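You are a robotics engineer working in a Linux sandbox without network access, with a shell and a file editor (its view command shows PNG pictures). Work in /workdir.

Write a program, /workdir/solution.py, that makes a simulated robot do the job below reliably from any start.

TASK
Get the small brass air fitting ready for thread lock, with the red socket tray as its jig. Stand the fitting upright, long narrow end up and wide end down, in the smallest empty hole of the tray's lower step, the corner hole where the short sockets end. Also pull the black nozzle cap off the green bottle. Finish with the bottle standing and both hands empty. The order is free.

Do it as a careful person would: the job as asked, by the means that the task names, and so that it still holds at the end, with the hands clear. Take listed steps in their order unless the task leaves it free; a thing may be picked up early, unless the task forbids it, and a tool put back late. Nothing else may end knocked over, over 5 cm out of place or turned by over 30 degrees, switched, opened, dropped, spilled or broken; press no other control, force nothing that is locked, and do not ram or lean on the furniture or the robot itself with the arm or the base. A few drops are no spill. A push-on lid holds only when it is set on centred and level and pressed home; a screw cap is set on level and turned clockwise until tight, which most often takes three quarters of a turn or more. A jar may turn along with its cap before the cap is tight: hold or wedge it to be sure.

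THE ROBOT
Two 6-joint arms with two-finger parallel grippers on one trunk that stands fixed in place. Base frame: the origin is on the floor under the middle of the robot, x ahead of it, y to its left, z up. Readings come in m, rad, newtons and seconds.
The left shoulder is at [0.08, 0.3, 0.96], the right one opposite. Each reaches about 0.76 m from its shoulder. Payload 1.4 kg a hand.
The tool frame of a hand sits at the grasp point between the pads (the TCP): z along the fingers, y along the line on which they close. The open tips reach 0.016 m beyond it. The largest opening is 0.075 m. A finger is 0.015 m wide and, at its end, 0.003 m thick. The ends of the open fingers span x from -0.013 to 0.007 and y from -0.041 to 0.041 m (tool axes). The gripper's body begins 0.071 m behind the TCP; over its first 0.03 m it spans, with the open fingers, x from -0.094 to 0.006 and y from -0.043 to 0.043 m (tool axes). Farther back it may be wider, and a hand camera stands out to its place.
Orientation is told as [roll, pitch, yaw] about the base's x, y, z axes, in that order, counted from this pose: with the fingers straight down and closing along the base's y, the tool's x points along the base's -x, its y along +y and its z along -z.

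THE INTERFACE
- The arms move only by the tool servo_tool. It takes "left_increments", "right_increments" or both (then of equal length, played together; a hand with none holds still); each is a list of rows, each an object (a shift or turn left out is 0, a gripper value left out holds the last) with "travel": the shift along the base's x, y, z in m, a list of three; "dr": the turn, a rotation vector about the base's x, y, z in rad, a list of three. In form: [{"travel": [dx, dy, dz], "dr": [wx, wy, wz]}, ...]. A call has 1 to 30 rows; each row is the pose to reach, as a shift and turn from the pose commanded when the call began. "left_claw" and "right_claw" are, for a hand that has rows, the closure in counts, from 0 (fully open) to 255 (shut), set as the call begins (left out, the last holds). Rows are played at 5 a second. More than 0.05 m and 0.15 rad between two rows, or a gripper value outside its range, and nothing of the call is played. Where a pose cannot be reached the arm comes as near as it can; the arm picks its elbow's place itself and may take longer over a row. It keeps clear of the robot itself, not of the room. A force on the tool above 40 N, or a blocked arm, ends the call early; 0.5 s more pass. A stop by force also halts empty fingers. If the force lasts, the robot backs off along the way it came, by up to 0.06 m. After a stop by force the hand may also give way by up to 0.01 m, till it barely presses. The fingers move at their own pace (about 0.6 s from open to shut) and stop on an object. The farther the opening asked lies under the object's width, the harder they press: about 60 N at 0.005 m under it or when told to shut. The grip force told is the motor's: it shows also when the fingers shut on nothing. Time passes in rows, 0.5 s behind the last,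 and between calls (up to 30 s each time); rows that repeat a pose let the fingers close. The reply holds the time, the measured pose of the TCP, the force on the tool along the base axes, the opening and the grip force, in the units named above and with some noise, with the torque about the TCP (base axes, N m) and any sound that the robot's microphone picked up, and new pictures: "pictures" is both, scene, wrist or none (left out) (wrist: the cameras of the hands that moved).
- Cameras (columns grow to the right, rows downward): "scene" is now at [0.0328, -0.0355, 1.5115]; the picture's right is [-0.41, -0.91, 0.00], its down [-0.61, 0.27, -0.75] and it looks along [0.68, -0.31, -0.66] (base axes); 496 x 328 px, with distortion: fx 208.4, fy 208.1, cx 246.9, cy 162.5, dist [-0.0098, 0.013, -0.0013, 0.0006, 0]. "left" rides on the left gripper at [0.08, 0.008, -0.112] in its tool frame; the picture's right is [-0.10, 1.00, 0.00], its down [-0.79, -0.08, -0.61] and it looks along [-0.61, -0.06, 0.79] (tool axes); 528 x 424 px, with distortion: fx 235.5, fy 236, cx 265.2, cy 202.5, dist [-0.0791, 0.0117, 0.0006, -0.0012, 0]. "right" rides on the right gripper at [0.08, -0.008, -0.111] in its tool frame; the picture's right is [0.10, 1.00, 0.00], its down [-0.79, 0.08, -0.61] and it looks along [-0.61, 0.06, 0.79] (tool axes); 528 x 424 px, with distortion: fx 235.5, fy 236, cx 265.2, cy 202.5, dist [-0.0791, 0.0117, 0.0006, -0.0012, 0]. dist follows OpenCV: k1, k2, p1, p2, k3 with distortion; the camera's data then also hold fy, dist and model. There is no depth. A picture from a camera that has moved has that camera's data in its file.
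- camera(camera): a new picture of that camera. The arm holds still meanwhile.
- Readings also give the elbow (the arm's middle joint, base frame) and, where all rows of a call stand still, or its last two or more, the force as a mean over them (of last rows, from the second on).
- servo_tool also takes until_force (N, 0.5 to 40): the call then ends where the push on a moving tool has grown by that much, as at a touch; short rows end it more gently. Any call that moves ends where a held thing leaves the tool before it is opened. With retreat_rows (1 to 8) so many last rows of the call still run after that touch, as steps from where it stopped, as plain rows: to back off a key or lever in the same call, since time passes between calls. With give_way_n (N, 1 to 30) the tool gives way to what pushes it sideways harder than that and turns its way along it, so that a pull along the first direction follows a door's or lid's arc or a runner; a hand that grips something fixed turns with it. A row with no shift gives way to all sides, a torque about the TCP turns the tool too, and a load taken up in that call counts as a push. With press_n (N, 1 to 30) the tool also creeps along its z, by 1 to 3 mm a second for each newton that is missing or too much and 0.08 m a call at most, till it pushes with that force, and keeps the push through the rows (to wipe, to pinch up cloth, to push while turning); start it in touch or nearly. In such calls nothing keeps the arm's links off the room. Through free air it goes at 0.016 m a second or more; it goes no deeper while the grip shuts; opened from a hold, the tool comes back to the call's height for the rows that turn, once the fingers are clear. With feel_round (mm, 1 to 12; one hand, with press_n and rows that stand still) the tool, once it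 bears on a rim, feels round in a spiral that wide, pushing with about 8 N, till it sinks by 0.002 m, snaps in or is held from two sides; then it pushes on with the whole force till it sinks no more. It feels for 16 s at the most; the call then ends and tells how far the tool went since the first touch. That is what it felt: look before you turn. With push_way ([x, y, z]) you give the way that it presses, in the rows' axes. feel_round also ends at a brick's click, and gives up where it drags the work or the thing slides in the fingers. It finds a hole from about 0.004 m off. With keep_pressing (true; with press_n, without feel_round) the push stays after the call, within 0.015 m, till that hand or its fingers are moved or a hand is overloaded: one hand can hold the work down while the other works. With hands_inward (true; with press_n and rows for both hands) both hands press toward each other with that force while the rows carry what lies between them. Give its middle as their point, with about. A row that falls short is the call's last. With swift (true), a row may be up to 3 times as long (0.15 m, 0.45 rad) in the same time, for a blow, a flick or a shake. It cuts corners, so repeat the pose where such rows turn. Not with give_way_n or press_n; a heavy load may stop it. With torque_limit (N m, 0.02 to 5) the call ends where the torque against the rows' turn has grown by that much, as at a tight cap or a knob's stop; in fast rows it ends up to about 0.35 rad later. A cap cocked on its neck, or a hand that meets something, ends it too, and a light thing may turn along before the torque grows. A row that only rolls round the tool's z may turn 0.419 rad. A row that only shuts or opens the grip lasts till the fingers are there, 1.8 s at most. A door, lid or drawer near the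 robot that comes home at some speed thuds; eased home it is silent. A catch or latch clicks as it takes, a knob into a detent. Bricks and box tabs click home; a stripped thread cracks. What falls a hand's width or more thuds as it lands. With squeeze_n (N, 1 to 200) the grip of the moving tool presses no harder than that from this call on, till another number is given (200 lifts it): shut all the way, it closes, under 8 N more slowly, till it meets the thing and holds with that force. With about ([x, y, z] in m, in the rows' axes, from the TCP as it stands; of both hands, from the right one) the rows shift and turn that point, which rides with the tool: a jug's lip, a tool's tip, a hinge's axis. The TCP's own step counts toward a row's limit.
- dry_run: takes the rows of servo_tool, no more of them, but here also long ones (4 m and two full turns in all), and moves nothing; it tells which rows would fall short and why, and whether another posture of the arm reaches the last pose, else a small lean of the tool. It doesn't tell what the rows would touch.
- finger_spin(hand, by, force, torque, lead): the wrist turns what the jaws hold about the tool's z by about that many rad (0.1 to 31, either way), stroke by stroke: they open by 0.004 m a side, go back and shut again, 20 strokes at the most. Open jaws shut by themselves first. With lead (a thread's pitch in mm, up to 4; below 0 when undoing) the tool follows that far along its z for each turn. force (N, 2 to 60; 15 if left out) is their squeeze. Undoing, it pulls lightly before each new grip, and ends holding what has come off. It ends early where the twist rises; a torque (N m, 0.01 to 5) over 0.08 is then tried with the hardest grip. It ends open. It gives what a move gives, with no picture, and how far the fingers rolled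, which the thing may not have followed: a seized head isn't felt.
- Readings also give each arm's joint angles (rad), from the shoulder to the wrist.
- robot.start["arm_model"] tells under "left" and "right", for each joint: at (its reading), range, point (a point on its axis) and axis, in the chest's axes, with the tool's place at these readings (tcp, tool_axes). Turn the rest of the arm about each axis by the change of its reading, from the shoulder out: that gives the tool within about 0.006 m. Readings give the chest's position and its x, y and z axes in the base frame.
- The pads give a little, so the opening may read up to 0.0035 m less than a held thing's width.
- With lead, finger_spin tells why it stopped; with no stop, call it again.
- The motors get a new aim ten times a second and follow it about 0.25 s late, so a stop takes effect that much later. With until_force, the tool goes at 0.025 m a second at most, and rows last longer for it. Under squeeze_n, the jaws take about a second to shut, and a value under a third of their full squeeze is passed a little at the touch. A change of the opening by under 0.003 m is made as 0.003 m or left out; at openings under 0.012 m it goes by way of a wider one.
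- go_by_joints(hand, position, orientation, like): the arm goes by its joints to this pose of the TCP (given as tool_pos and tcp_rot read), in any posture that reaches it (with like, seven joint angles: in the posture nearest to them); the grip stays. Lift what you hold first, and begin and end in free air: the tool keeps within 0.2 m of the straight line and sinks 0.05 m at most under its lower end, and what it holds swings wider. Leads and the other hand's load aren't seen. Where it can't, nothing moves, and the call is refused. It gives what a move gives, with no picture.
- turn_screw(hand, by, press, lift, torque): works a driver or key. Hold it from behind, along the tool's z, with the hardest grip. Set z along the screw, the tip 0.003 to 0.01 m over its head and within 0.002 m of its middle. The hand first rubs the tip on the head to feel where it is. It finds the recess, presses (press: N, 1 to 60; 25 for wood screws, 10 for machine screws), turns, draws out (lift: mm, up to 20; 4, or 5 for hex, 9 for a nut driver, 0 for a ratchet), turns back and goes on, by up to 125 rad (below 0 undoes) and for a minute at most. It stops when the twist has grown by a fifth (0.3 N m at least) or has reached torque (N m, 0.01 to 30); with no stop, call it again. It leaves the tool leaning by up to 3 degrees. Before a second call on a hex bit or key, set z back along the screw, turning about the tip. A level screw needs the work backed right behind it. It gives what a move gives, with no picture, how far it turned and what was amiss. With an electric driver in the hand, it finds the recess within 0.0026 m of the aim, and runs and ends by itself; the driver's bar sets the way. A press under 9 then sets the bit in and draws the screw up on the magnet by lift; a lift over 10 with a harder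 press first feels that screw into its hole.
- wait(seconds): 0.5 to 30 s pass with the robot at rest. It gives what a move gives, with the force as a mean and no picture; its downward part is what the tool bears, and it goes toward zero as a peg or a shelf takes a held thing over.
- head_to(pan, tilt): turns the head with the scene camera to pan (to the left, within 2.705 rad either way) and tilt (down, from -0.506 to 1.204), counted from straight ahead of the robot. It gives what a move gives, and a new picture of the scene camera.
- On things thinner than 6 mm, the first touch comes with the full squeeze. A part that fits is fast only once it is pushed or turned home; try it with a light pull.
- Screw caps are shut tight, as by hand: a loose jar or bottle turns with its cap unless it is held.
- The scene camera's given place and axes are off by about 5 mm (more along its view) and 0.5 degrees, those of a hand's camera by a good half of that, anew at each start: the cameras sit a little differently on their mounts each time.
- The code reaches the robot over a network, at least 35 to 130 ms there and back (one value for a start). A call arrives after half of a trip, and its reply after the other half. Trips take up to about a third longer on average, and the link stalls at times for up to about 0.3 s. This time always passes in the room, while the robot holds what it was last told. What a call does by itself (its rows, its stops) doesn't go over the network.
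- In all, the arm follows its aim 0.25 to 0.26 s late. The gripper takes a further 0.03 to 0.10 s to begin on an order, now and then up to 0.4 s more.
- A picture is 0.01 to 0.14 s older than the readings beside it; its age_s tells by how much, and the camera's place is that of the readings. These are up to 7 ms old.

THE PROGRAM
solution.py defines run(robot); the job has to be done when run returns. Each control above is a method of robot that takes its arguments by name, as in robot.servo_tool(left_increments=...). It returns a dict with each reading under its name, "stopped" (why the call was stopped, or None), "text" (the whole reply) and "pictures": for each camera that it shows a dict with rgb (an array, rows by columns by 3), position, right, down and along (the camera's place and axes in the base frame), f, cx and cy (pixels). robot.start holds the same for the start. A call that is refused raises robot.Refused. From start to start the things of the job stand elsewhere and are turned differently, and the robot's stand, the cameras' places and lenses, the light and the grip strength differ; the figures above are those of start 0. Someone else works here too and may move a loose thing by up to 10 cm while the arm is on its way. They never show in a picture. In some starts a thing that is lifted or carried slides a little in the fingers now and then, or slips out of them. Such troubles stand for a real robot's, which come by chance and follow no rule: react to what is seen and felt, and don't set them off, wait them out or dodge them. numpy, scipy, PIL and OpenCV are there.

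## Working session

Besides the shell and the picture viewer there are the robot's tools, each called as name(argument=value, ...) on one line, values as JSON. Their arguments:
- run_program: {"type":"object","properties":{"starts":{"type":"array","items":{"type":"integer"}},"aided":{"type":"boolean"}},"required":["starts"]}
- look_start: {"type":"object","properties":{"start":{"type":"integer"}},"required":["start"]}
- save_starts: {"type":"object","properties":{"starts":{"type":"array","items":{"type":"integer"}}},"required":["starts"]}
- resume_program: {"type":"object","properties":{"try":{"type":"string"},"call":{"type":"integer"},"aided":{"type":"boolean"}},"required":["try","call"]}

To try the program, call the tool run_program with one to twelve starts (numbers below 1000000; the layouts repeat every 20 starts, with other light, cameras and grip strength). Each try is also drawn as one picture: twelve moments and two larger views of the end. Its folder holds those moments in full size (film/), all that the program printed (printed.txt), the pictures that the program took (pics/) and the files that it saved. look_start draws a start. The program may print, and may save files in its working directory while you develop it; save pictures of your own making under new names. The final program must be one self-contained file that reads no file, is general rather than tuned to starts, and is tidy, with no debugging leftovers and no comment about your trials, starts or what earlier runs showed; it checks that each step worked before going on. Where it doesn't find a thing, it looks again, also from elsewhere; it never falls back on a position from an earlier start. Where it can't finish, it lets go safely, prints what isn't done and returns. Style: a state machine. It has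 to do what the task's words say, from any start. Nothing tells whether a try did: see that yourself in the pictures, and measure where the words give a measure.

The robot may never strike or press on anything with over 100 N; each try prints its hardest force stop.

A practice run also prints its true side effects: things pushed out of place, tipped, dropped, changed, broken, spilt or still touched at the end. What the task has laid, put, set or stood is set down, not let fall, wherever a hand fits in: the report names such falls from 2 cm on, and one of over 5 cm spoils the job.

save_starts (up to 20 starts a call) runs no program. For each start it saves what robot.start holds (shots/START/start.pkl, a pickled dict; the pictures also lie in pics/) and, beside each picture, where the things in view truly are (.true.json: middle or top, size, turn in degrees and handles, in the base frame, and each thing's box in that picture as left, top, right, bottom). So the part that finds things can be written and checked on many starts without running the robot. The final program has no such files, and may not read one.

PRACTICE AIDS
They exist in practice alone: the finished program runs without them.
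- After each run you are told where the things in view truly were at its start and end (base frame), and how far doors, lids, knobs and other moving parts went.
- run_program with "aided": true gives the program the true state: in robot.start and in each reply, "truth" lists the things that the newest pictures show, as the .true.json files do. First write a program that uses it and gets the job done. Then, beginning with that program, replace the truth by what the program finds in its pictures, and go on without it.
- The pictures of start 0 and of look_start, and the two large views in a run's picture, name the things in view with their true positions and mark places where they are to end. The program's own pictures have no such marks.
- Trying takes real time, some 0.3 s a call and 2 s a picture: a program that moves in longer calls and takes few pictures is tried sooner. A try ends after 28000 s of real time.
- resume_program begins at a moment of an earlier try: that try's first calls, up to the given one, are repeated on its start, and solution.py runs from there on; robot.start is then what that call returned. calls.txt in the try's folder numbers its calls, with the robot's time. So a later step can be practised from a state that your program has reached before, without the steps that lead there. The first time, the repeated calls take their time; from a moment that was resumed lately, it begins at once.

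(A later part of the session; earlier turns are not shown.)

```bash
cd /workdir/dev/src; cat a_geometry.py b_shapes.py c_vision.py
```

```text
"""Stand the brass air fitting in the red tray's corner hole and uncap the green bottle.

The arms' readings are some degrees off, so every thing is located by matching the outline of
its shape in the hand cameras' pictures. One Kalman filter holds the poses of the things along
with the arms' joint offsets, and a state machine does the job on top of it.
"""
from collections import Counter
from enum import Enum, auto

import cv2
import numpy as np
from scipy import ndimage
from scipy.spatial import ConvexHull
from scipy.spatial.transform import Rotation

MM = 1e-3
DEG = np.pi / 180
BENCH_Z = 0.9
UP = np.array([0.0, 0.0, 1.0])
FINGERS_DOWN = np.diag([-1.0, 1.0, -1.0])
FULL_OPENING = 75 * MM
WAIST, SHOULDER, ELBOW, WRIST_PITCH = range(4)


# ---------------------------------------------------------------- geometry

def rotation(vector):
    return cv2.Rodrigues(np.asarray(vector, float))[0]


def rotation_vector(matrix):
    return Rotation.from_matrix(matrix).as_rotvec()


def orthonormal(matrix):
    u, _, vt = np.linalg.svd(np.asarray(matrix, float))
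    return u @ vt


def unit(v):
    return v / (np.linalg.norm(v, axis=-1, keepdims=True) + 1e-12)


def heading(angle):
    return np.array([np.cos(angle), np.sin(angle), 0.0])


def wrapped(angle, period=2 * np.pi):
    return (angle + period / 2) % period - period / 2


def tool_axes(tilt, azimuth):
    """Jaws closing level, fingers leaning by `tilt` from straight down toward `azimuth`."""
    return rotation(azimuth * UP) @ rotation([0, -tilt, 0]) @ FINGERS_DOWN


class Pose:
    """A rigid transform: `a * b` chains two, `a(points)` maps points."""

    def __init__(self, origin=(0, 0, 0), axes=np.eye(3)):
        self.origin = np.array(origin, float)
        self.axes = axes

    def __call__(self, points):
        return np.asarray(points) @ self.axes.T + self.origin

    def __mul__(self, other):
        return Pose(self(other.origin), self.axes @ other.axes)

    def inverse(self):
        return Pose(-self.origin @ self.axes, self.axes.T)

    def shifted(self, by):
        return Pose(self.origin + by, self.axes)

    def toward(self, other, share):
        turn = rotation_vector(other.axes @ self.axes.T)
        return Pose(self.origin + share * (other.origin - self.origin), rotation(share * turn) @ self.axes)


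def placing(point, target, axes):
    """The pose with these axes that has its `point` at `target`."""
    return Pose(target - axes @ point, axes)


def skin(solids):
    """Points spread over the faces of convex solids."""
    weights = np.array([(a, b, 6 - a - b) for a in range(7) for b in range(7 - a)]) / 6
    return np.vstack([weights @ solid[face] for solid in solids for face in ConvexHull(solid).simplices])


def clearance(points, solids):
    """About how far the points stay from the nearest of some convex solids."""
    faces = [ConvexHull(solid).equations for solid in solids]
    return min([(points @ planes[:, :3].T + planes[:, 3]).max(1).min() for planes in faces], default=np.inf)


class Arm:
    """The kinematics of one arm, from the robot's own model of it."""

    JOINTS = [0, 1, 3, 4, 5, 6]
    STRAIGHTEST_ELBOW = 0.45
    RANGE_MARGIN = 0.06
    WEIGHTS = np.array([1, 1, 6, 0.2, 0.2, 0.2])

    def __init__(self, start, side):
        model = start["arm_model"][side]
        chest = np.array(start["chest position"])
        self.rest = np.array(model["at"])[self.JOINTS]
        self.low, self.high = np.array(model["range"])[self.JOINTS].T + [[self.RANGE_MARGIN], [-self.RANGE_MARGIN]]
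        self.low[ELBOW] = self.STRAIGHTEST_ELBOW
        self.points = np.array(model["point"])[self.JOINTS] + chest
        self.directions = unit(np.array(model["axis"])[self.JOINTS])
        self.tool = Pose(np.array(model["tcp"]) + chest, orthonormal(np.array(model["tool_axes"]).T))

    def chain(self, joints):
        """The tool's pose, and a point on each joint's axis and that axis' direction."""
        moved, points, directions = Pose(), [], []
        for point, direction, change in zip(self.points, self.directions, joints - self.rest):
            points.append(moved(point))
            directions.append(moved.axes @ direction)
            turn = rotation(direction * change)
            moved = moved * Pose(point - turn @ point, turn)
        return moved * self.tool, np.array(points), np.array(directions)

    def forward(self, joints):
        return self.chain(joints)[0]

    def ways(self, joints, point):
        """How a point that rides on the tool moves, and how the tool turns, for a turn of each joint."""
        _, points, directions = self.chain(joints)
        return np.cross(directions, point - points).T, directions.T

    def inverse(self, goal, joints):
        """The joints that come nearest to `goal` from `joints`, above all in height, and whether they reach it."""
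        for _ in range(40):
            tool, points, directions = self.chain(joints)
            turn = cv2.Rodrigues(goal.axes @ tool.axes.T)[0].ravel()
            miss = self.WEIGHTS * np.r_[goal.origin - tool.origin, turn]
            jacobian = (self.WEIGHTS * np.c_[np.cross(directions, tool.origin - points), directions]).T
            damping, free = (1e-4 + miss @ miss) * np.eye(6), np.ones(6)
            for _ in range(3):
                step = np.linalg.solve((jacobian * free).T @ (jacobian * free) + damping, free * (jacobian.T @ miss))
                free[(joints <= self.low) & (step < 0) | (joints >= self.high) & (step > 0)] = 0
            if np.abs(step).max() < 2e-5:
                break
            joints = np.clip(joints + step, self.low, self.high)
        return joints, np.linalg.norm(miss) < 0.5 * MM

    def azimuth_to(self, point):
        return np.arctan2(*(point - self.points[0])[1::-1])


# ---------------------------------------------------------------- shapes

def ring(radius, z, centre=(0, 0), corners=20):
    angle = np.linspace(0, 2 * np.pi, corners, endpoint=False)
    return np.c_[centre[0] + radius * np.cos(angle), centre[1] + radius * np.sin(angle), np.full(corners, z)] * MM


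def turned(*profile, **options):
    """The corners of a convex solid of revolution, from (radius, height) pairs in mm."""
    return np.vstack([ring(radius, z, **options) for radius, z in profile])


def slab(*profile):
    """The corners of a convex solid with rounded oblong sections, from (half length, half width, height) in mm."""
    angle = np.linspace(0, 2 * np.pi, 28, endpoint=False)
    x, y = (np.sign(v) * np.abs(v) ** 0.73 for v in (np.cos(angle), np.sin(angle)))
    return np.vstack([np.c_[a * x, b * y, np.full(len(angle), z)] for a, b, z in profile]) * MM


def box(xs, ys, zs):
    return np.array([(x, y, z) for x in xs for y in ys for z in zs]) * MM


class Shape:
    """Convex `parts` that make the outline, `rims` of holes in level faces, and `clutter` that hides some of both."""

    def __init__(self, parts, rims=(), clutter=()):
        self.parts, self.rims, self.clutter = list(parts), list(rims), list(clutter)
        self.corners = np.vstack(self.parts)
        self.middle = (self.corners.min(0) + self.corners.max(0)) / 2
        self.span = np.linalg.norm(np.ptp(self.corners, axis=0))


def tray_shape():
    """Origin on the bench under the corner hole, x from the lower step to the upper, y along the rows."""
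    def prism(near, far):
        return np.array([(x, -11.7, z) for x, z in near] + [(x, 347.1, z) for x, z in far]) * MM

    lower = prism([(-17.2, 4.8), (-17.2, 10.8), (-12.5, 15.7), (61.3, 15.7), (61.3, 4.8)],
                  [(-16.3, 4.8), (-16.3, 17.5), (-12.6, 22.3), (70.3, 22.3), (70.3, 4.8)])
    upper = prism([(15.0, 4.8), (15.0, 34.0), (18.6, 39.3), (61.3, 39.3), (61.3, 4.8)],
                  [(37.6, 4.8), (37.6, 27.9), (41.4, 31.6), (70.3, 31.6), (70.3, 4.8)])
    holes = [(0, 0, 9.1, 15.7), (3.6, 215.5, 13.3, 20.1), (7.7, 251.3, 16.8, 20.5), (8.0, 287.4, 17.2, 21.5),
             (11.7, 326.5, 18.0, 22.0), (37.3, 8.2, 17.5, 38.5), (39.4, 48.5, 16.7, 37.1),
             (40.3, 85.7, 15.8, 36.3), (42.5, 119.3, 13.6, 36.0)]
    short = [(0, 21, 8.5), (0, 42, 8.5), (0, 62, 8.5), (1, 84, 9.5), (3, 106, 10.5), (4, 131, 11.5),
             (5, 156, 12.5), (5, 184, 13)]
    deep = [(44, 148, 13.5), (45, 175, 12.5), (46, 203, 11.5), (47, 227, 10.5), (49, 251, 9.5), (51, 272, 8.5),
            (52, 293, 8.5), (53, 314, 8)]
    sockets = [turned((r + 1, low), (r + 1, high), centre=(x, y), corners=10)
               for row, low, high in ((short, 16, 33), (deep, 33, 66)) for x, y, r in row]
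    return Shape([lower, upper], [ring(r, z, (x, y), 28) for x, y, r, z in holes], sockets)


def finger_shape(opening):
    """The ends of both fingers in the tool frame, with the rest of the gripper as clutter."""
    def pair(*corners):
        corners = np.array(corners) * MM + [0, opening / 2 + 0.55 * MM, 0]
        return [corners, corners * [1, -1, 1]]

    tip = [(-6, 0, 16), (5.6, 0, 16), (-6, 2.4, 16), (5.6, 2.4, 16)]
    knee = [(-26.4, 0, -10.9), (6, 0, -10.9), (-26.4, 3, -10.9), (6, 6.9, -10.9)]
    root = [(-37.6, 0, -30), (6, 0, -30), (-37.6, 3, -30), (6, 14.9, -30)]
    heel = [(-38, -2, -26), (-38, 6, -26), (8, -2, -26), (8, 22, -26), (-55, -2, -47), (-55, 14, -47), (8, 32, -55)]
    base = [(x, y, z) for x in (-88, 8) for y in (-2, 26) for z in (-47, -70)]
    body = box((-94, 8), (-45, 45), (-64, -100))
    return Shape(pair(*tip, *knee) + pair(*knee, *root), clutter=pair(*heel) + pair(*base) + [body])


WRIST = [box((-76, -12), (-32, 32), (-100, -200)), box((-150, -80), (-32, 32), (-125, -200)),
         box((0, 102), (-22, 22), (-104, -132))]

TRAY = tray_shape()
HOLE_RIM_Z = 16.5 * MM
HOLE_FLOOR_Z = 4 * MM

FITTING = Shape([turned((7.87, 0), (7.87, 8.9), corners=6),
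                 turned((4.8, 8), (4.8, 13.6), (3.3, 16.4)),
                 turned((3.3, 16.0), (4.95, 18.6), (5.1, 21.9), (4.55, 24.7), (3.7, 26.9))])
FITTING_BASE = Shape(FITTING.parts[:2], clutter=FITTING.parts[2:])
FITTING_HEAD = Shape(FITTING.parts[2:], clutter=FITTING.parts[1:2])
FITTING_GRIP = np.array([0, 0, 21.5]) * MM

CAP = Shape([turned((11.3, 0), (11.3, 5.9), (8, 8.1)), turned((8, 5.9), (6.9, 18.8), (4.5, 21.2)),
             turned((4.5, 18.8), (4.5, 21.2), (2.3, 48.8))])
CAP_GRIP = np.array([0, 0, 32]) * MM
CAP_SEAT = np.array([0, 0, 114]) * MM
BOTTLE_BODY = slab((24.2, 12.6, 0), (27, 14.1, 3.4), (27.6, 14.2, 88.8), (25, 12.7, 96.4), (13.4, 7.1, 102.7))
BOTTLE_COLLAR = turned((13, 105), (13, 114))
BOTTLE = Shape([BOTTLE_BODY] + [part + CAP_SEAT for part in CAP.parts], clutter=[BOTTLE_COLLAR])
BARE_BOTTLE = Shape([BOTTLE_BODY], clutter=[BOTTLE_COLLAR, turned((7, 114), (2, 150))])



# ---------------------------------------------------------------- pictures

NEAREST = 10 * MM


class Picture:
    """A picture and its lens. Points are given in the camera's frame."""

    def __init__(self, data):
        self.rgb = np.asarray(data["rgb"], np.float32)
        self.read_pose = Pose(data["position"], orthonormal(np.array([data["right"], data["down"], data["along"]]).T))
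        self.focal = np.array([data["f"], data.get("fy", data["f"])])
        self.centre = np.array([data["cx"], data["cy"]])
        self.distortion = data.get("dist", np.zeros(5))
        self.size = np.array(self.rgb.shape[1::-1])

    def balanced(self, tint, region=np.s_[:]):
        """Takes the colour cast out, given the tint that a region has on average."""
        mean = self.rgb[region].mean((0, 1)) + 1
        self.rgb *= np.float32(tint * mean[1] / mean)
        return self

    def project(self, points):
        x, y = np.moveaxis(pinhole(points), -1, 0)
        k1, k2, p1, p2, k3 = self.distortion
        r2 = np.minimum(x * x + y * y, 3.0)
        radial = 1 + r2 * (k1 + r2 * (k2 + r2 * k3))
        bent = [x * radial + 2 * p1 * x * y + p2 * (r2 + 2 * x * x), y * radial + p1 * (r2 + 2 * y * y) + 2 * p2 * x * y]
        return np.stack(bent, -1) * self.focal + self.centre

    def shows(self, points, border=3):
        pixels = self.project(points)
        ahead = (points[..., 2] > NEAREST) & (np.linalg.norm(pinhole(points), axis=-1) < 1.7)
        return ahead & (pixels >= border).all(-1) & (pixels < self.size - border).all(-1)


def pinhole(points):
    return points[..., :2] / np.maximum(points[..., 2:], NEAREST)


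def sampled(image, pixels):
    """The image's values at an array of (column, row) places."""
    flat = np.clip(pixels, -1e4, 1e4).reshape(-1, pixels.shape[-2], 2).astype(np.float32)
    values = cv2.remap(image, flat, None, cv2.INTER_LINEAR, borderMode=cv2.BORDER_REPLICATE)
    return values.reshape(pixels.shape[:-1] + image.shape[2:])


def ramp(value, low, high):
    return np.clip((value - low) / (high - low), 0, 1).astype(np.float32)


def red_look(rgb):
    """Each look gives how much a pixel looks like its thing (0 to 1), and a channel that drops at the outline."""
    r, g, b = cv2.split(rgb)
    return ramp((r - np.maximum(g, b)) / (r + 15), 0.3, 0.5) * ramp((g - b) / (r + 15), 0.3, 0.15), r - g


def brass_look(rgb):
    r, g, b = cv2.split(rgb)
    return ramp((g - b) / (g + 15), 0.3, 0.5) * ramp(g / (r + 1), 1.02, 0.94), g - 1.4 * b


def dark_look(rgb):
    return ramp(rgb[..., 0], 150, 90), -rgb[..., 0]


def bottle_look(rgb):
    """Green or black. Its lit side is as bright as the bench, so the hue has to show the outline too."""
    r, g, b = cv2.split(rgb)
    green_or_dark = np.maximum(ramp((g - b) / (g + 20), 0.05, 0.2), ramp(np.maximum(g, b), 120, 80))
    return ramp((r - g) / (r + g + 20), 0.06, 0.0) * green_or_dark, cv2.merge([3 * (g - r), 1.5 * (g - b), 0.4 * r])


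def brassiness(rgb):
    """Plain brass, without the orange where it mirrors the tray."""
    r, g, _ = cv2.split(rgb)
    return brass_look(rgb)[0] * ramp(g / (r + 1), 0.55, 0.65)


def whiteness(rgb):
    return ramp(rgb.min(-1), 70, 100)


def greenness(rgb):
    r, g, b = cv2.split(rgb)
    return ramp((g - r) / (g + r + 20), -0.04, 0.0) * ramp((g - b) / (g + 20), 0.12, 0.25)


def contour(solid):
    """The corners that make the outline of what lies ahead of the camera of a convex solid, in one sense of turning."""
    ahead, behind = solid[solid[:, 2] >= NEAREST], solid[solid[:, 2] < NEAREST]
    if len(ahead) == 0:
        return ahead
    share = (ahead[:, None, 2] - NEAREST) / (ahead[:, None, 2] - behind[:, 2])
    cuts = ahead[:, None] + share[..., None] * (behind - ahead[:, None])
    corners = np.vstack([ahead, cuts.reshape(-1, 3)])
    return corners[cv2.convexHull(pinhole(corners).astype(np.float32), returnPoints=False).ravel()]


def contours(solids):
    return [loop for loop in map(contour, solids) if len(loop) > 2]


def covered(points, loop, margin):
    """Whether the points are seen within a contour, widened by `margin` (rad)."""
    corners = pinhole(loop)
    along = unit(np.roll(corners, -1, 0) - corners)
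    offset = pinhole(points)[:, None] - corners
    return (offset[..., 0] * along[:, 1] - offset[..., 1] * along[:, 0] < margin).all(1)


def marks_along(loop, spacing):
    """Points on a contour that are seen `spacing` (rad) apart, and its direction at each."""
    loop = np.vstack([loop, loop[:1]])
    reach = np.r_[0, np.cumsum(np.linalg.norm(np.diff(pinhole(loop), axis=0), axis=1))]
    marks = np.arange(spacing / 2, reach[-1], spacing)
    side = np.searchsorted(reach, marks) - 1
    share = (marks - reach[side]) / (reach[side + 1] - reach[side])
    near, far = loop[side], loop[side + 1]
    share = share * near[:, 2] / (share * near[:, 2] + (1 - share) * far[:, 2])
    return near + share[:, None] * (far - near), unit(far - near)


def outline(picture, shape, pose, hiding, spacing):
    """Points on the visible outline of a shape at `pose` (camera frame), and their outward normals in the picture."""
    pixel = 1 / picture.focal[0]
    parts = contours(map(pose, shape.parts))
    open_rims = [rim for rim in map(pose, shape.rims)
                 if np.linalg.norm(np.ptp(rim, axis=0)) * (rim[0] @ pose.axes[:, 2]) < -6.4 * pixel * (rim[0] @ rim[0])]
    loops = [(part, 1, parts[:i] + parts[i + 1:]) for i, part in enumerate(parts)]
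    loops += [(rim, -1, []) for rim in contours(open_rims)]
    points, tangents = np.zeros((0, 3)), np.zeros((0, 3))
    for loop, sense, others in loops:
        marks, directions = marks_along(loop, spacing * pixel)
        keep = picture.shows(marks)
        for other in others:
            keep &= ~covered(marks, other, -0.05 * pixel)
        points, tangents = np.vstack([points, marks[keep]]), np.vstack([tangents, sense * directions[keep]])
    for loop in contours(map(pose, shape.clutter)) + hiding:
        keep = ~covered(points, loop, 1.5 * pixel)
        points, tangents = points[keep], tangents[keep]
    along = unit(picture.project(points + 0.1 * MM * tangents) - picture.project(points))
    return points, along[:, ::-1] * [1, -1]


def find_edges(likeness, channel, pixels, normals, reach):
    """How far along its normal the edge lies from each pixel, and where there is one."""
    steps = np.arange(-reach - 1, reach + 1.01, 0.25)
    profile = sampled(channel, pixels[:, None] + normals[:, None] * steps[:, None])
    drop, steps = profile[:, :-8] - profile[:, 8:], steps[4:-4]
    if drop.ndim == 3:
        drop = np.linalg.norm(drop, axis=2)
    best = np.argmax(drop * np.exp(-0.5 * (steps / reach) ** 2), axis=1)
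    peak = drop[np.arange(len(best)), best]
    weight = np.maximum(drop - 0.5 * peak[:, None], 0) * (np.abs(steps - steps[best][:, None]) < 1.6)
    offset = (weight * steps).sum(1) / (weight.sum(1) + 1e-9)
    inside = sampled(likeness, pixels + normals * (offset[:, None] - 1.75))
    return offset, (peak > 12) & (inside > 0.3) & (best > 0) & (best < len(steps) - 1)


def silhouette(picture, loops):
    mask = np.zeros(picture.rgb.shape[:2], np.uint8)
    for loop in loops:
        fine = np.linspace(loop, np.roll(loop, -1, 0), 8, endpoint=False, axis=1).reshape(-1, 3)
        cv2.fillPoly(mask, [np.int32(picture.project(fine) * 16)], 1, shift=4)
    return mask.astype(np.float32)


def best_shift(picture, likeness, loops, hiding, reach):
    """The shift in pixels that lays the contours' silhouette best over the likeness."""
    mask = silhouette(picture, loops)
    surround = cv2.dilate(mask, np.ones((11, 11))) - mask
    template = mask - 0.7 * surround
    seen = (likeness - 0.3) * (1 - silhouette(picture, hiding))
    score = cv2.matchTemplate(np.pad(seen, reach), template, cv2.TM_CCORR)
    return np.array(np.unravel_index(score.argmax(), score.shape))[::-1] - reach
```

```bash
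cd /workdir/dev/src; cat d_filter.py e_robot.py
```

```text
# ---------------------------------------------------------------- what is where

def slopes(measure, mean, indices):
    """How a function of the state changes with some of the state's entries."""
    nudge, first = 1e-6, measure(mean)
    return np.transpose([(measure(mean + nudge * row) - first) / nudge for row in np.eye(len(mean))[indices]])


class Belief:
    """A Kalman filter. Hands and things each own a slice of its state."""

    def __init__(self):
        self.mean = np.zeros(0)
        self.covariance = np.zeros((0, 0))

    def allot(self, spread):
        indices = np.arange(len(spread)) + len(self.mean)
        self.mean = np.pad(self.mean, (0, len(spread)))
        self.covariance = np.pad(self.covariance, (0, len(spread)))
        self.loosen(indices, spread)
        return indices

    def loosen(self, indices, spread):
        self.covariance[indices, indices] += np.square(spread) + 1e-14

    def reset(self, indices, spread):
        self.mean[indices] = 0
        self.covariance[indices] = self.covariance[:, indices] = 0
        self.loosen(indices, spread)

    def accept(self, match):
        prior = self.covariance[np.ix_(match.indices, match.indices)]
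        gain = np.linalg.solve(prior, self.covariance[match.indices]).T
        self.mean += gain @ (match.mean - self.mean)[match.indices]
        self.covariance -= gain @ (prior - match.covariance) @ gain.T


class Thing:
    """A shape whose pose is estimated: in the room, or in the tool frame of the hand that holds it."""

    def __init__(self, belief, shape, look, grip=np.zeros(3)):
        self.belief, self.shape, self.look, self.grip = belief, shape, look, grip
        self.indices = belief.allot(np.zeros(6))
        self.anchor, self.holder = None, None

    def put(self, pose, shift_spread, turn_spread, holder=None):
        self.anchor, self.holder = pose, holder
        self.belief.reset(self.indices, np.r_[shift_spread, turn_spread])

    def stand(self, place, yaw, spread, yaw_spread):
        self.put(Pose(np.r_[place[:2], BENCH_Z], rotation(yaw * UP)), [spread, spread, 0], [0, 0, yaw_spread])

    def face(self, yaw, spread):
        """Takes a new guess at how a standing thing is turned."""
        self.anchor = Pose(self.anchor.origin, rotation(yaw * UP))
        self.belief.reset(self.indices[3:], [0, 0, spread])

    def loosen(self, shift_spread, turn_spread):
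        self.belief.loosen(self.indices, np.r_[np.ones(3) * shift_spread, np.ones(3) * turn_spread])

    def pass_to(self, holder):
        """From now on the thing moves with this hand, or with none."""
        def local(mean):
            return holder.pose_for(mean).inverse() * self.pose_for(mean) if holder else self.pose_for(mean)

        def state(mean):
            return np.r_[local(mean)(self.grip), rotation_vector(local(mean).axes @ anchor.axes.T)]

        belief = self.belief
        anchor, jacobian = local(belief.mean), np.eye(len(belief.mean))
        jacobian[self.indices] = slopes(state, belief.mean, np.arange(len(belief.mean)))
        belief.covariance = jacobian @ belief.covariance @ jacobian.T
        belief.mean[self.indices] = 0
        self.anchor, self.holder = anchor, holder
        self.loosen(0.3 * MM, 1 * DEG)

    def local_pose(self, mean):
        shift, turn = mean[self.indices].reshape(2, 3)
        axes = rotation(turn) @ self.anchor.axes
        return Pose(self.anchor(self.grip) + shift - axes @ self.grip, axes)

    def pose_for(self, mean):
        return self.holder.pose_for(mean) * self.local_pose(mean) if self.holder else self.local_pose(mean)

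    @property
    def pose(self):
        return self.pose_for(self.belief.mean)

    @property
    def in_hand(self):
        return self.local_pose(self.belief.mean)

    @property
    def yaw(self):
        return np.arctan2(*self.pose.axes[1::-1, 0])

    def forget(self):
        self.anchor, self.holder = None, None

    def solids(self):
        return list(map(self.pose, self.shape.parts + self.shape.clutter)) if self.anchor else []

    def bulk(self):
        """One convex solid around all of it."""
        return [np.vstack(self.solids())] if self.anchor else []


class Match:
    """The state that best lays a thing's outline on the edges in one picture."""

    EDGE_NOISE = 1.0
    BLUR_SPREAD = 0.5
    REACHES = np.array([12, 9, 7, 5, 4, 3, 2.5, 2, 2])

    def __init__(self, camera, picture, thing, hiding=(), search=True):
        belief = thing.belief
        self.indices = np.unique(np.r_[camera.indices, thing.indices, (thing.holder or thing).indices])
        self.mean, self.blur = belief.mean.copy(), 0.0
        self.prior_mean = belief.mean[self.indices]
        self.covariance = belief.covariance[np.ix_(self.indices, self.indices)]
        self.prior = np.linalg.inv(self.covariance)
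        self.relative = lambda mean: camera.eye_for(mean, picture).inverse() * thing.pose_for(mean)
        self.picture, self.support, self.count, self.surprise = picture, 0.0, 0, 0.0
        eye = camera.eye_for(self.mean, picture).inverse()
        hiding = contours(map(eye, hiding))
        likeness, channel = thing.look(picture.rgb)
        doubt = self.doubt(thing.shape.middle)
        span = picture.focal[0] * thing.shape.span / np.linalg.norm(self.relative(self.mean)(thing.shape.middle))
        spacing = np.clip(span / 50, 1.5, 4)
        reaches = self.REACHES[self.REACHES <= min(4 + 2 * doubt, 4 * spacing)]
        for reach in [None] * search + list(reaches):
            pose = self.relative(self.mean)
            points, normals = outline(picture, thing.shape, pose, hiding, spacing)
            if len(points) < 10:
                self.support, self.count = 0.0, 0
                return
            pixels = picture.project(points)
            if reach is None:
                loops = contours(map(pose, thing.shape.parts))
                shift = best_shift(picture, likeness, loops, hiding, int(min(4 + 3.5 * doubt, 60)))
                offset, found, reach = normals @ shift, np.ones(len(points), bool), 9
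            else:
                offset, found = find_edges(likeness, channel, pixels, normals, reach)
            edges = pixels + normals * offset[:, None]
            miss = self.solve(pose.inverse()(points)[found], normals[found], edges[found], reach / 3)
            self.count = int((np.abs(miss) < 0.8).sum())
            self.support = self.count / len(points)
        change = self.mean[self.indices] - self.prior_mean
        self.surprise = np.sqrt(change @ self.prior @ change)

    def doubt(self, point):
        """By how many pixels the point may lie off its expected place."""
        jacobian = slopes(lambda mean: self.picture.project(self.relative(mean)(point)), self.mean, self.indices)
        return np.sqrt(np.linalg.eigvalsh(jacobian @ self.covariance @ jacobian.T)[-1])

    def solve(self, points, normals, edges, tolerance):
        def misses(mean):
            return ((self.picture.project(self.relative(mean)(points)) - edges) * normals).sum(1)

        start, first = self.mean[self.indices].copy(), misses(self.mean)
        jacobian = np.c_[slopes(misses, self.mean, self.indices), np.ones(len(points))]
        prior = np.pad(self.prior, (0, 1))
        prior[-1, -1] = self.BLUR_SPREAD ** -2
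        pull = prior @ np.r_[self.prior_mean - start, 0]
        step = np.r_[np.zeros(len(start)), self.blur]
        for _ in range(5):
            weight = 1 / (1 + ((first + jacobian @ step) / tolerance) ** 2) / max(self.EDGE_NOISE, tolerance) ** 2
            covariance = np.linalg.inv(prior + jacobian.T @ (weight[:, None] * jacobian))
            step = covariance @ (pull - jacobian.T @ (weight * first))
        self.mean[self.indices] = start + step[:-1]
        self.blur, self.covariance = step[-1], covariance[:-1, :-1]
        return first + jacobian @ step


# ---------------------------------------------------------------- the robot

class Camera:
    """A camera that sits a little off its mount."""

    def __init__(self, robot, belief, name, shift_spread, turn_spread):
        self.robot, self.belief, self.name = robot, belief, name
        self.mount = self.indices = belief.allot(np.r_[shift_spread * np.array([1, 1, 1.5]), [turn_spread] * 3])

    def eye_for(self, mean, picture):
        shift, turn = mean[self.mount].reshape(2, 3)
        return picture.read_pose * Pose(shift, rotation(turn))


class Head(Camera):
    ROOM_TINT = np.array([1.09, 1, 0.87])

    def __init__(self, robot, belief):
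        super().__init__(robot, belief, "scene", 4 * MM, 0.4 * DEG)

    def picture_toward(self, pan, tilt):
        self.robot.head_to(pan=pan, tilt=tilt)
        return Picture(self.robot.camera(camera=self.name)["pictures"][self.name]).balanced(self.ROOM_TINT)


class Hand(Camera):
    """An arm with its gripper and camera. Goals are true poses: the estimated errors of the readings are allowed for."""

    OFFSET_SPREAD = np.array([0.7, 0.7, 1, 2.5, 2.5, 2.5]) * DEG
    GRIPPER_TINT, GRIPPER_IN_PICTURE = np.array([0.96, 1, 1.07]), np.s_[330:, 220:310]
    STIFFNESS = np.array([80, 80, 80, 12, 12, 12])
    MOST_SHOULDER_LEAD = 0.036
    ROW_SHIFT, ROW_TURN, MOST_ROWS = 30 * MM, 0.1, 26

    def __init__(self, robot, belief, side):
        super().__init__(robot, belief, side, 2 * MM, 0.3 * DEG)
        self.arm = Arm(robot.start, side)
        self.offsets = belief.allot(self.OFFSET_SPREAD)
        self.play = belief.allot(np.full(3, 1 * MM))
        self.indices = np.r_[self.mount, self.offsets, self.play]
        self.fingers = Thing(belief, None, dark_look)
        self.fingers.put(Pose(), np.zeros(3), np.zeros(3), holder=self)
        self.read(robot.start)
        self.commanded, self.travelled, self.was_stopped = self.read_pose, 0.0, False

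    def read(self, reply):
        def reading(name):
            return np.array(reply[f"{self.name}_{name}"], float)

        axes = Rotation.from_euler("xyz", reading("tcp_rot")).as_matrix() @ FINGERS_DOWN
        self.read_pose = Pose(reading("tool_pos"), axes)
        self.joints = reading("joint angles")[Arm.JOINTS]
        self.model_inverse = self.arm.forward(self.joints).inverse()
        self.opening, self.reply = float(reading("opening")), reply
        self.fingers.shape = finger_shape(self.opening)

    def correction(self, mean):
        return self.arm.forward(self.joints + mean[self.offsets]).shifted(mean[self.play]) * self.model_inverse

    def pose_for(self, mean):
        return self.correction(mean) * self.read_pose

    def eye_for(self, mean, picture):
        return self.correction(mean) * super().eye_for(mean, picture)

    @property
    def pose(self):
        return self.pose_for(self.belief.mean)

    def solids(self):
        return self.fingers.solids() + list(map(self.pose, WRIST))

    def picture(self):
        """A new picture. The fingers in it tell how the camera sits."""
        reply = self.robot.servo_tool(**{f"{self.name}_increments": [{"travel": [0, 0, 0]}]}, pictures="wrist")
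        self.read(reply)
        share = min(self.travelled / 0.05, 1)
        self.belief.loosen(self.play, (0.2 + 0.9 * share) * MM)
        self.belief.loosen(self.offsets[3:], (0.03 + 0.12 * share) * DEG)
        self.travelled = 0.0
        picture = Picture(reply["pictures"][self.name]).balanced(self.GRIPPER_TINT, self.GRIPPER_IN_PICTURE)
        match = Match(self, picture, self.fingers, search=False)
        if match.support > 0.4:
            self.belief.accept(match)
        return picture

    def joints_for(self, goal):
        """The joint readings at which the tool is truly at `goal`, and whether the arm reaches that."""
        offsets = self.belief.mean[self.offsets]
        joints, reached = self.arm.inverse(goal.shifted(-self.belief.mean[self.play]), self.joints + offsets)
        return joints - offsets, reached

    def reaches(self, goal, least_elbow=0.6):
        joints, reached = self.arm.inverse(goal, self.arm.rest)
        return reached and joints[ELBOW] > least_elbow

    def rows_to(self, target, pace):
        """Increments along the straight way from the commanded pose to `target`, kept within the arm's reach."""
        start, joints, rows = self.commanded, self.joints, []
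        turn = np.linalg.norm(rotation_vector(target.axes @ start.axes.T))
        count = np.ceil(max(np.linalg.norm(target.origin - start.origin) / pace, turn / self.ROW_TURN, 1))
        count = int(min(count, self.MOST_ROWS))
        for share in np.arange(1, count + 1) / count:
            pose = start.toward(target, share)
            joints, reached = self.arm.inverse(pose, joints)
            pose = pose if reached else self.arm.forward(joints)
            rows.append({"travel": (pose.origin - start.origin).tolist(),
                         "dr": rotation_vector(pose.axes @ start.axes.T).tolist()})
        return rows

    def command(self, target, pace=ROW_SHIFT, rest=1, opening=None, **options):
        """One servo call toward a pose given as it is read. Tells whether all of it was played."""
        rows = self.rows_to(target, pace)
        options[f"{self.name}_increments"] = rows + rows[-1:] * rest
        if opening is not None:
            options[f"{self.name}_claw"] = int(round(255 * (1 - opening / FULL_OPENING)))
        try:
            reply = self.robot.servo_tool(**options)
        except self.robot.Refused:
            return False
        before = self.read_pose
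        self.read(reply)
        self.travelled += np.linalg.norm(self.read_pose.origin - before.origin)
        played = not reply["stopped"] and not any("out of reach" in key for key in reply)
        end = Pose(self.commanded.origin + rows[-1]["travel"], rotation(rows[-1]["dr"]) @ self.commanded.axes)
        self.commanded = end if played else self.read_pose
        self.was_stopped |= not played
        return played

    def go(self, goal, **options):
        """A move through free air. A stop leaves the commanded pose unsure; here the arm comes to rest near it."""
        played = self.command(self.arm.forward(self.joints_for(goal)[0]), **options)
        if played and self.was_stopped:
            self.commanded, self.was_stopped = self.read_pose, False
        return played

    def shift(self, by, **options):
        return self.command(self.commanded.shifted(by), **options)

    @property
    def lead(self):
        """By how much each soft joint's command is ahead of its reading."""
        return self.arm.inverse(self.commanded, self.joints)[0] - self.joints

    def set_lead(self, lead, **options):
        self.command(self.arm.forward(self.joints + lead), rest=0, **options)

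    def ways(self, point=np.zeros(3)):
        return self.arm.ways(self.joints + self.belief.mean[self.offsets], self.pose(point))

    def settle(self, goal, sideways, upward, point=np.zeros(3)):
        """Brings a point of the tool frame within these distances of where `goal` has it, sparing the sticky shoulder."""
        willing = np.array([1, 0.1, 1, 1, 1, 1])
        for _ in range(8):
            miss = goal(point) - self.pose(point)
            if np.hypot(*miss[:2]) < sideways and abs(miss[2]) < upward:
                break
            shifts, turns = self.ways(point)
            jacobian = np.r_[shifts, 0.03 * turns] * willing
            miss = np.r_[miss * min(1, 8 * MM / np.linalg.norm(miss)), 0.03 * rotation_vector(goal.axes @ self.pose.axes.T)]
            change = willing * np.linalg.solve(jacobian.T @ jacobian + 1e-4 * np.eye(6), jacobian.T @ miss)
            self.set_lead(0.6 * self.lead + 1.2 * change)

    def line_up(self, point, target, tolerance):
        """Moves a point of the tool frame to where `hoist` will bring it down on `target`. Tells whether it was there."""
        for number in range(10):
            shifts = self.ways(point)[0]
            change = np.zeros(6)
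            change[[WAIST, SHOULDER, WRIST_PITCH]] = np.linalg.solve(shifts[:, [WAIST, SHOULDER, WRIST_PITCH]],
                                                                     target - self.pose(point))
            change[SHOULDER] = 0
            if np.hypot(*(shifts @ change)[:2]) < tolerance:
                return number == 0
            self.set_lead(self.lead + 0.9 * change)
            if self.pose(point)[2] < target[2] + 4 * MM:
                self.hoist(point, target[2] + 8 * MM)
        return False

    def hoist(self, point, level):
        """Takes a point of the tool frame up or down to a level, or till it meets something with a few newtons.

        The shoulder does it alone: it lies about level with the work, so the tool keeps its place over the bench.
        """
        sense = np.sign(level - self.pose(point)[2])
        for _ in range(20):
            left = sense * (level - self.pose(point)[2])
            change = sense * np.clip(left, 2 * MM, 5 * MM) / self.ways(point)[0][2, SHOULDER]
            if left < 1 * MM or self.lead[SHOULDER] * np.sign(change) > self.MOST_SHOULDER_LEAD:
                break
            self.set_lead(self.lead + change * np.eye(6)[SHOULDER], pace=2.5 * MM)

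    def lean(self, force):
        """Adds to the push on what the hand bears on, by leading each soft joint as far as its share takes."""
        self.set_lead(self.lead + force @ self.ways()[0] / self.STIFFNESS)

    def relax(self):
        self.command(self.read_pose, pace=15 * MM)

    def set_jaws(self, opening, rest=4, **options):
        self.command(self.commanded, rest=rest, opening=opening, **options)
```

```bash
cd /workdir/dev/src; cat f_search.py g_scene.py; cd ..; cat devlog.py devjob.py; cat h2.py; cat summ.py
```

```text
# ---------------------------------------------------------------- searching the bench

def bench_grid(step):
    x, y = np.meshgrid(np.arange(0.28, 0.95, step), np.arange(-0.6, 0.6, step), indexing="ij")
    return np.stack([x, y, np.full_like(x, BENCH_Z)], -1)


def seen_at(picture, eye, image, points):
    """The image's values where points of the room are seen, and 0 outside the picture."""
    points = eye.inverse()(points)
    return sampled(image, picture.project(points)) * picture.shows(points, 0)


def search_tray(picture, eye):
    """Place and yaw of the red oblong that best fills the tray's footprint and no more, and how well."""
    step, half = 4 * MM, 56
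    grid = bench_grid(step)
    red = np.pad(seen_at(picture, eye, red_look(picture.rgb)[0], grid + 15 * MM * UP), half).astype(np.float32)
    near = np.stack(np.mgrid[-half:half + 1, -half:half + 1], -1) * step
    best = (-1.0,)
    for yaw in np.arange(-60, 61, 4) * DEG:
        outside = (np.abs(near @ rotation(yaw * UP)[:2, :2]) - TRAY.corners.max(0)[:2] + TRAY.middle[:2]).max(-1)
        inner, border = outside < 0, (outside > 12 * MM) & (outside < 30 * MM)
        score = cv2.matchTemplate(red, np.float32(inner / inner.sum() - border / border.sum()), cv2.TM_CCORR)
        if score.max() > best[0]:
            middle = grid[np.unravel_index(score.argmax(), score.shape)]
            best = score.max(), (middle - rotation(yaw * UP) @ TRAY.middle)[:2], yaw
    return best


def search_upright(picture, eye, likeness, heights, clear_width, clear_height, step):
    """Scores and places, best first, of columns that show the likeness up to `heights` and nothing of it around."""
    grid = bench_grid(step)
    across = unit(np.cross(UP, grid - eye.origin))

    def mean_at(offsets):
        return np.mean([seen_at(picture, eye, likeness, grid + side * across + z * UP) for side, z in offsets], axis=0)

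    around = [[(-clear_width, z) for z in heights[::2]], [(clear_width, z) for z in heights[::2]],
              [(0, clear_height)], [(0, -clear_width * 1.5)]]
    score = mean_at([(0, z) for z in heights]) - 0.4 * np.sum([mean_at(offsets) for offsets in around], axis=0)
    peaks = (score == ndimage.maximum_filter(score, int(4 * clear_width / step))) & (score > 0.1)
    order = np.argsort(-score[peaks])
    return list(zip(score[peaks][order], grid[peaks][order, :2]))


class Scene:
    """The cameras, the things, and what is known of where they are."""

    HEAD_VIEWS = [(-0.15, 0.85), (0.2, 0.9), (-0.45, 0.9)]
    HAND_VIEWS = [(0.42, 0.25), (0.45, 0.05)]
    CLEAR_Z = BENCH_Z + 0.19

    def __init__(self, robot):
        self.belief = belief = Belief()
        self.head = Head(robot, belief)
        self.left, self.right = self.hands = Hand(robot, belief, "left"), Hand(robot, belief, "right")
        self.tray = Thing(belief, TRAY, red_look)
        self.fitting = Thing(belief, FITTING, brass_look, FITTING_GRIP)
        self.bottle = Thing(belief, BOTTLE, bottle_look)
        self.cap = Thing(belief, CAP, bottle_look, CAP_GRIP)

    def other(self, hand):
        return self.left if hand is self.right else self.right

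    def outward(self, hand):
        return 1 if hand is self.left else -1

    def rise(self, hand):
        """Draws the hand back along its fingers, and up over everything on the bench."""
        if hand.pose.origin[2] < self.CLEAR_Z - 20 * MM:
            hand.shift(-60 * MM * hand.pose.axes[:, 2], pace=12 * MM, rest=0)
            azimuth = np.arctan2(*hand.pose.axes[1::-1, 1]) - 90 * DEG
            hand.go(Pose(np.r_[hand.pose.origin[:2], self.CLEAR_Z], tool_axes(45 * DEG, azimuth)), rest=0)

    def park(self, *hands):
        for hand in hands or self.hands:
            side = self.outward(hand)
            spot = Pose([0.31, 0.51 * side, self.CLEAR_Z], tool_axes(38 * DEG, side * 35 * DEG))
            if np.linalg.norm(hand.pose.origin - spot.origin) > 50 * MM:
                self.rise(hand)
                hand.go(spot, opening=FULL_OPENING)

    def match(self, camera, picture, thing):
        hiding = [solid for hand in self.hands for solid in (hand.fingers if hand is camera else hand).solids()]
        if thing is self.tray:
            hiding += self.fitting.solids() + self.bottle.solids() + self.cap.solids()
        return Match(camera, picture, thing, hiding)

    def accept(self, match, least_support=0.45):
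        good = match.count > 12 and match.support > least_support and match.surprise < 6
        if good:
            self.belief.accept(match)
        return good

    def picture(self, hand):
        """A picture from a hand. The tray in it tells where the hand truly is."""
        picture = hand.picture()
        if self.tray.anchor:
            self.accept(self.match(hand, picture, self.tray))
        return picture

    def sees(self, hand, thing, least_support=0.45):
        """Whether the hand's camera shows the thing about where it is thought to be."""
        return self.accept(self.match(hand, self.picture(hand), thing), least_support)

    def match_turned(self, camera, picture, thing, period, guesses):
        """Matches a standing thing that looks the same after each `period`, however it is turned."""
        def match_at(yaw):
            thing.face(yaw, 0.6 * period / guesses)
            return self.match(camera, picture, thing)

        return match_at(max(np.arange(guesses) * period / guesses, key=lambda yaw: match_at(yaw).support))

    def sees_held(self, thing):
        """Whether the thing is still between the fingers. Where a slide explains the picture better, it has slid."""
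        hand = thing.holder
        picture = self.picture(hand)
        if hand.opening < 1.5 * MM:
            return False
        thing.loosen(0.05 * MM, 0.3 * DEG)
        firm, covariance = self.match(hand, picture, thing), self.belief.covariance.copy()
        downward = hand.pose.axes[2]
        self.belief.covariance[np.ix_(thing.indices[:3], thing.indices[:3])] += np.outer(downward, downward) * (3 * MM) ** 2
        thing.loosen(0.4 * MM, 2 * DEG)
        slid = self.match(hand, picture, thing)
        if not (slid.support > firm.support + 0.15 and self.accept(slid)):
            self.belief.covariance = covariance
            self.accept(firm)
        return True

    def views(self):
        """Pictures of the bench, first from the head and then from the hands."""
        self.park()
        for pan, tilt in self.HEAD_VIEWS:
            yield self.head, self.head.picture_toward(pan, tilt)
        for x, y in self.HAND_VIEWS:
            for hand in self.hands[::-1]:
                place = np.array([x, y * self.outward(hand), self.CLEAR_Z + 30 * MM])
                hand.go(Pose(place, tool_axes(40 * DEG, hand.arm.azimuth_to(place))), rest=2)
                yield hand, hand.picture()
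                self.park(hand)

    def search(self, spot, skip=0):
        """Goes through the views, but for the first `skip`, till `spot` finds its thing in one."""
        for number, (camera, picture) in enumerate(self.views()):
            if self.spot_tray(camera, picture) and number >= skip and spot(camera, picture):
                return True
        return False

    def spot_tray(self, camera, picture):
        if self.tray.anchor:
            self.accept(self.match(camera, picture, self.tray))
            return True
        score, place, yaw = search_tray(picture, camera.eye_for(self.belief.mean, picture))
        self.tray.stand(place, yaw, 20 * MM, 4 * DEG)
        if not (score > 0.45 and self.accept(self.match(camera, picture, self.tray), 0.35)):
            self.tray.forget()
            return False
        self.spot_bottle(camera, picture)
        return True

    def match_fitting(self, hand, picture):
        return self.match_turned(hand, picture, self.fitting, 60 * DEG, 3)

    def match_bottle(self, camera, picture, place):
        self.bottle.stand(place, 0, 15 * MM, 0)
        return self.match_turned(camera, picture, self.bottle, 180 * DEG, 6)

    def spot_fitting(self, camera, picture):
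        """From the head the fitting is too small for its outline to be matched, so its colour has to do."""
        eye = camera.eye_for(self.belief.mean, picture)
        heights = np.arange(3, 24, 5) * MM
        self.fitting.shape = FITTING
        for score, place in search_upright(picture, eye, brassiness(picture.rgb), heights, 16 * MM, 45 * MM, 2.5 * MM)[:3]:
            self.fitting.stand(place, 0, 12 * MM, 0)
            if score > 0.4 and (camera is self.head or self.accept(self.match_fitting(camera, picture), 0.75)):
                return True
        self.fitting.forget()
        return False

    def spot_bottle(self, camera, picture):
        eye = camera.eye_for(self.belief.mean, picture)
        heights = np.arange(10, 91, 20) * MM
        for score, place in search_upright(picture, eye, greenness(picture.rgb), heights, 45 * MM, 0.19, 5 * MM)[:3]:
            behind = place + 12 * MM * unit(place - eye.origin[:2])
            if score > 0.25 and self.accept(self.match_bottle(camera, picture, behind), 0.5):
                return True
        self.bottle.forget()
        return False

    def nozzle_bare(self, hand, picture):
        """Whether the white nozzle shows where the black cap sat."""
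        nozzle = self.bottle.pose(CAP_SEAT + box((-2, 0, 2), (-2, 0, 2), (5, 8, 11)))
        return seen_at(picture, hand.eye_for(self.belief.mean, picture), whiteness(picture.rgb), nozzle).mean() > 0.3

    def approaches(self, hand, poses_at, opening, obstacles, preferred):
        """The azimuths from which a hand reaches some poses, each with a cost that grows as room gets tight."""
        fingers = finger_shape(opening)
        points = skin(fingers.parts + fingers.clutter + WRIST)
        costs = {}
        for turn in np.arange(-56, 57, 7) * DEG:
            poses = poses_at(preferred + turn)
            if all(map(hand.reaches, poses)):
                room = clearance(np.vstack([pose(points) for pose in poses]), obstacles)
                costs[preferred + turn] = turn ** 2 + (max(30 * MM - room, 0) / (15 * MM)) ** 2
        return costs

    def best_approach(self, hand, poses_at, opening, obstacles, preferred):
        costs = self.approaches(hand, poses_at, opening, obstacles, preferred)
        return min(costs, key=costs.get, default=preferred)




# ======================= development only
import pickle
np.set_printoptions(precision=3, suppress=True, linewidth=200)
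LOG, SHOTS, TRUTH = [], [], {}
class Logged:
    Refused = Exception
    def __init__(s, robot):
        s.robot = robot; s.start = robot.start; s.Refused = robot.Refused; s.note('start', {}, robot.start)
    def note(s, name, kw, r):
        for t in r.get('truth', []): TRUTH[t['name']] = t
        LOG.append((name, kw, r))
        if r.get('stopped') or any('reach' in k for k in r): print('   !!', len(LOG)-1, r.get('stopped'), [k for k in r if 'reach' in k])
        for k in r:
            if 'sound' in k or 'heard' in k: print('   !!', len(LOG)-1, k, r[k])
    def __getattr__(s, name):
        def call(**kw):
            r = getattr(s.robot, name)(**kw); s.note(name, kw, r); return r
        return call
def tr(name, key='centre'):
    return np.array(TRUTH[name][key], float) if name in TRUTH else np.full(3, np.nan)
def mm(v): return np.round(np.asarray(v) * 1e3, 1)
def hole_true(): return tr('red tray front row 1/4 hole', 'top') - [0, 0, 0.004]
def dump(): pickle.dump((LOG, SHOTS), open('log.pkl', 'wb'))
import time
NAMES = ('tray', 'fitting', 'bottle', 'cap')
def rel(name): return tr(name) - hole_true()
class DevJob(Job):
    def match(s, camera, picture, thing):
        m = super().match(camera, picture, thing); m.what = (camera, picture, [n for n in NAMES if getattr(s, n) is thing][0]); return m
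    def accept(s, m, least_support=0.45):
        good = super().accept(m, least_support)
        camera, picture, name = m.what; call = len(LOG) - 1; mean = s.belief.mean
        out = f'  {call} {camera.name[0]} {name} {"ok" if good else "NO"} n{m.count} s{m.support:.2f} u{m.surprise:.1f} b{m.blur:.1f}'
        T = {'fitting': ('brass air fitting', 0.0135), 'bottle': ('thread lock bottle', 0.075), 'cap': ('nozzle cap', 0.025)}.get(name)
        th = getattr(s, name)
        if T and s.tray.anchor:
            est = th.pose([0, 0, T[1]]) - s.tray.pose.origin
            out += f' est {mm(est)} tilt {np.arccos(min(1,th.pose.axes[2,2]))/DEG:.1f}'
            if T[0] in TRUTH:
                out += f'/{TRUTH[T[0]].get("tilt")} err {mm(est - rel(T[0]))}'
                if name != 'cap': out += f' dyaw {wrapped(th.yaw - TRUTH[T[0]]["yaw"] * DEG, np.pi if name == "bottle" else np.pi / 3) / DEG:.0f}'
            if th.holder: out += f' inhand {mm(th.in_hand(th.grip))} w {mm(th.holder.opening)}'
        print(out)
        use = mean if good else m.mean
        e = camera.eye_for(use, picture).inverse(); P = lambda p: ((e * p).origin, (e * p).axes)
        shot = dict(call=call, side=camera.name, tag=name + (' ok' if good else ' NO') + f' {m.support:.2f}', name=name, shapes={n: getattr(s, n).shape is FITTING_HEAD or getattr(s, n).shape is BARE_BOTTLE for n in NAMES},
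                    opening=getattr(camera, 'opening', 0), good=good, mean=mean.copy(), **{n: P(getattr(s, n).pose_for(use)) for n in NAMES if getattr(s, n).anchor})
        if camera is not s.head: shot['hand'] = P(camera.pose_for(use))
        SHOTS.append(shot)
        return good
    def nozzle_bare(s, hand, picture):
        r = super().nozzle_bare(hand, picture)
        print(f'  {len(LOG)-1} nozzle', r, seen_at(picture, hand.eye_for(s.belief.mean, picture), whiteness(picture.rgb), s.bottle.pose(CAP_SEAT + box((-2, 0, 2), (-2, 0, 2), (5, 8, 11)))).mean().round(2), 'w', mm(hand.opening)); return r
def traced_hoist(h, point, level, f=Hand.hoist):
    a, n = h.pose(point), len(LOG); f(h, point, level); b = h.pose(point)
    print(f'  {n}-{len(LOG)-1} hoist to {mm(level - BENCH_Z)} from {mm(a[2] - BENCH_Z)} got {mm(b[2] - BENCH_Z)} drift {mm(b - a)[:2]} lead {h.lead[SHOULDER]:.3f}')
Hand.hoist = traced_hoist
def traced(name):
    def state(s):
        print(f'{name.upper()} call {len(LOG)} t {LOG[-1][2].get("t")} cpu {time.process_time():.0f}')
        nxt = getattr(Job, name)(s)
        if name == 'reach_fitting' and s.tilt: print(f'  plan tilt {s.tilt/DEG:.0f} pick {s.pick_azimuth/DEG:.0f} place {s.place_azimuth/DEG:.0f}')
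        if name == 'plan_hands' and s.holder: print(f'  plan holder {s.holder.name} {s.hold_azimuth/DEG:.0f} pull {s.pull_azimuth/DEG:.0f} yaw {s.bottle.yaw/DEG%180:.0f}')
        return nxt
    return state
for _st in State:
    if _st is not State.DONE: setattr(DevJob, _st.name.lower(), traced(_st.name.lower()))
def run(robot):
    import io, sys, traceback
    robot = Logged(robot); real = sys.stdout; sys.stdout = buf = io.StringIO()
    try: DevJob(robot).run()
    except Exception: print(traceback.format_exc())
    finally:
        sys.stdout = real; open('trace.txt', 'w').write(buf.getvalue())
        for n, kw, r in LOG:
            for p in (r.get('pictures') or {}).values(): p['rgb'] = np.asarray(p['rgb'], np.uint8)
        dump()
        lines = buf.getvalue().splitlines()
        print(' '.join(l.split()[0][:4] + l.split()[0].split('_')[-1][:1].lower() for l in lines if ' call ' in l and l[0].isupper()), '|', lines[-1] if not lines[-1] == '' else lines[-2])
from core import *
H=pickle.load(open('/tmp/H.pkl','rb'))
def specks(likeness, most):
    labels = ndimage.label(likeness > 0.25)[0]
    return likeness * (np.bincount(labels.ravel()) <= most)[labels]
for run,p,eye,c in H:
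    pic=Picture(p).balanced(Head.ROOM_TINT); e=Pose(*eye); b=brassiness(pic.rgb)
    lab=ndimage.label(b>.25)[0]; px=np.int32(pic.project(e.inverse()(c)).round()); l=lab[px[1]-2:px[1]+3,px[0]-2:px[0]+3].max()
    R=search_upright(pic,e,specks(b,(pic.focal[0]*.03/(e.origin[2]-.9))**2),np.arange(3,24,5)*MM,16*MM,45*MM,2.5*MM)[:3]
    print(run,(lab==l).sum(),[(round(float(s),2),int(np.linalg.norm(q-c[:2])*1e3)) for s,q in R])
from sh import *
import re,os
for d in sorted(glob.glob(f'../runs/{sys.argv[1]}_*')):
    run=os.path.basename(d); T=open(d+'/trace.txt').read(); LOG,SH=load(run); out=run[9:].ljust(7)
    ins=T[T.find('INSERT_FITTING'):T.find('RELEASE_FITTING')]
    out+=re.search(r'plan tilt (\d+)',T).group(1)+'deg tries '+str([float(x) for x in re.findall(r'hoist to 4.0 from \S+ got (\S+)',ins)])
    e=re.findall(r'fitting ok.*err (\[.*?\]).*\n.*hoist to 4.0',ins); out+=' err '+' '.join(e)
    last={}; first={}
    for n,k,r in LOG:
        for t in r.get('truth',[]): last[t['name']]=t; first.setdefault(t['name'],t)
    if last:
        f,b,c=last['brass air fitting'],last['thread lock bottle'],last.get('nozzle cap')
        out+=f" | fit {np.round((np.array(f['centre'])-last['red tray front row 1/4 hole']['top'])*1e3)} t{f['tilt']} bottle moved {np.linalg.norm(np.array(b['centre'])-first['thread lock bottle']['centre'])*1e3:.0f} cap z {c['centre'][2]} t{c['tilt']}"
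    p=re.search(r'PULL_CAP call (\d+)',T); q=re.search(r'!! (\d+) heard pop',T)
    if p and q: out+=f' pop+{int(q.group(1))-int(p.group(1))}'
    out+=' '+' '.join(re.findall(r'nozzle (\w+ \S+)',T)); print(out)
    for l in T.splitlines():
        if ('!!' in l and 'pop' not in l) or (' NO ' in l and ' tray ' not in l and len(sys.argv)>2): print('        ',l.strip()[:150])
```

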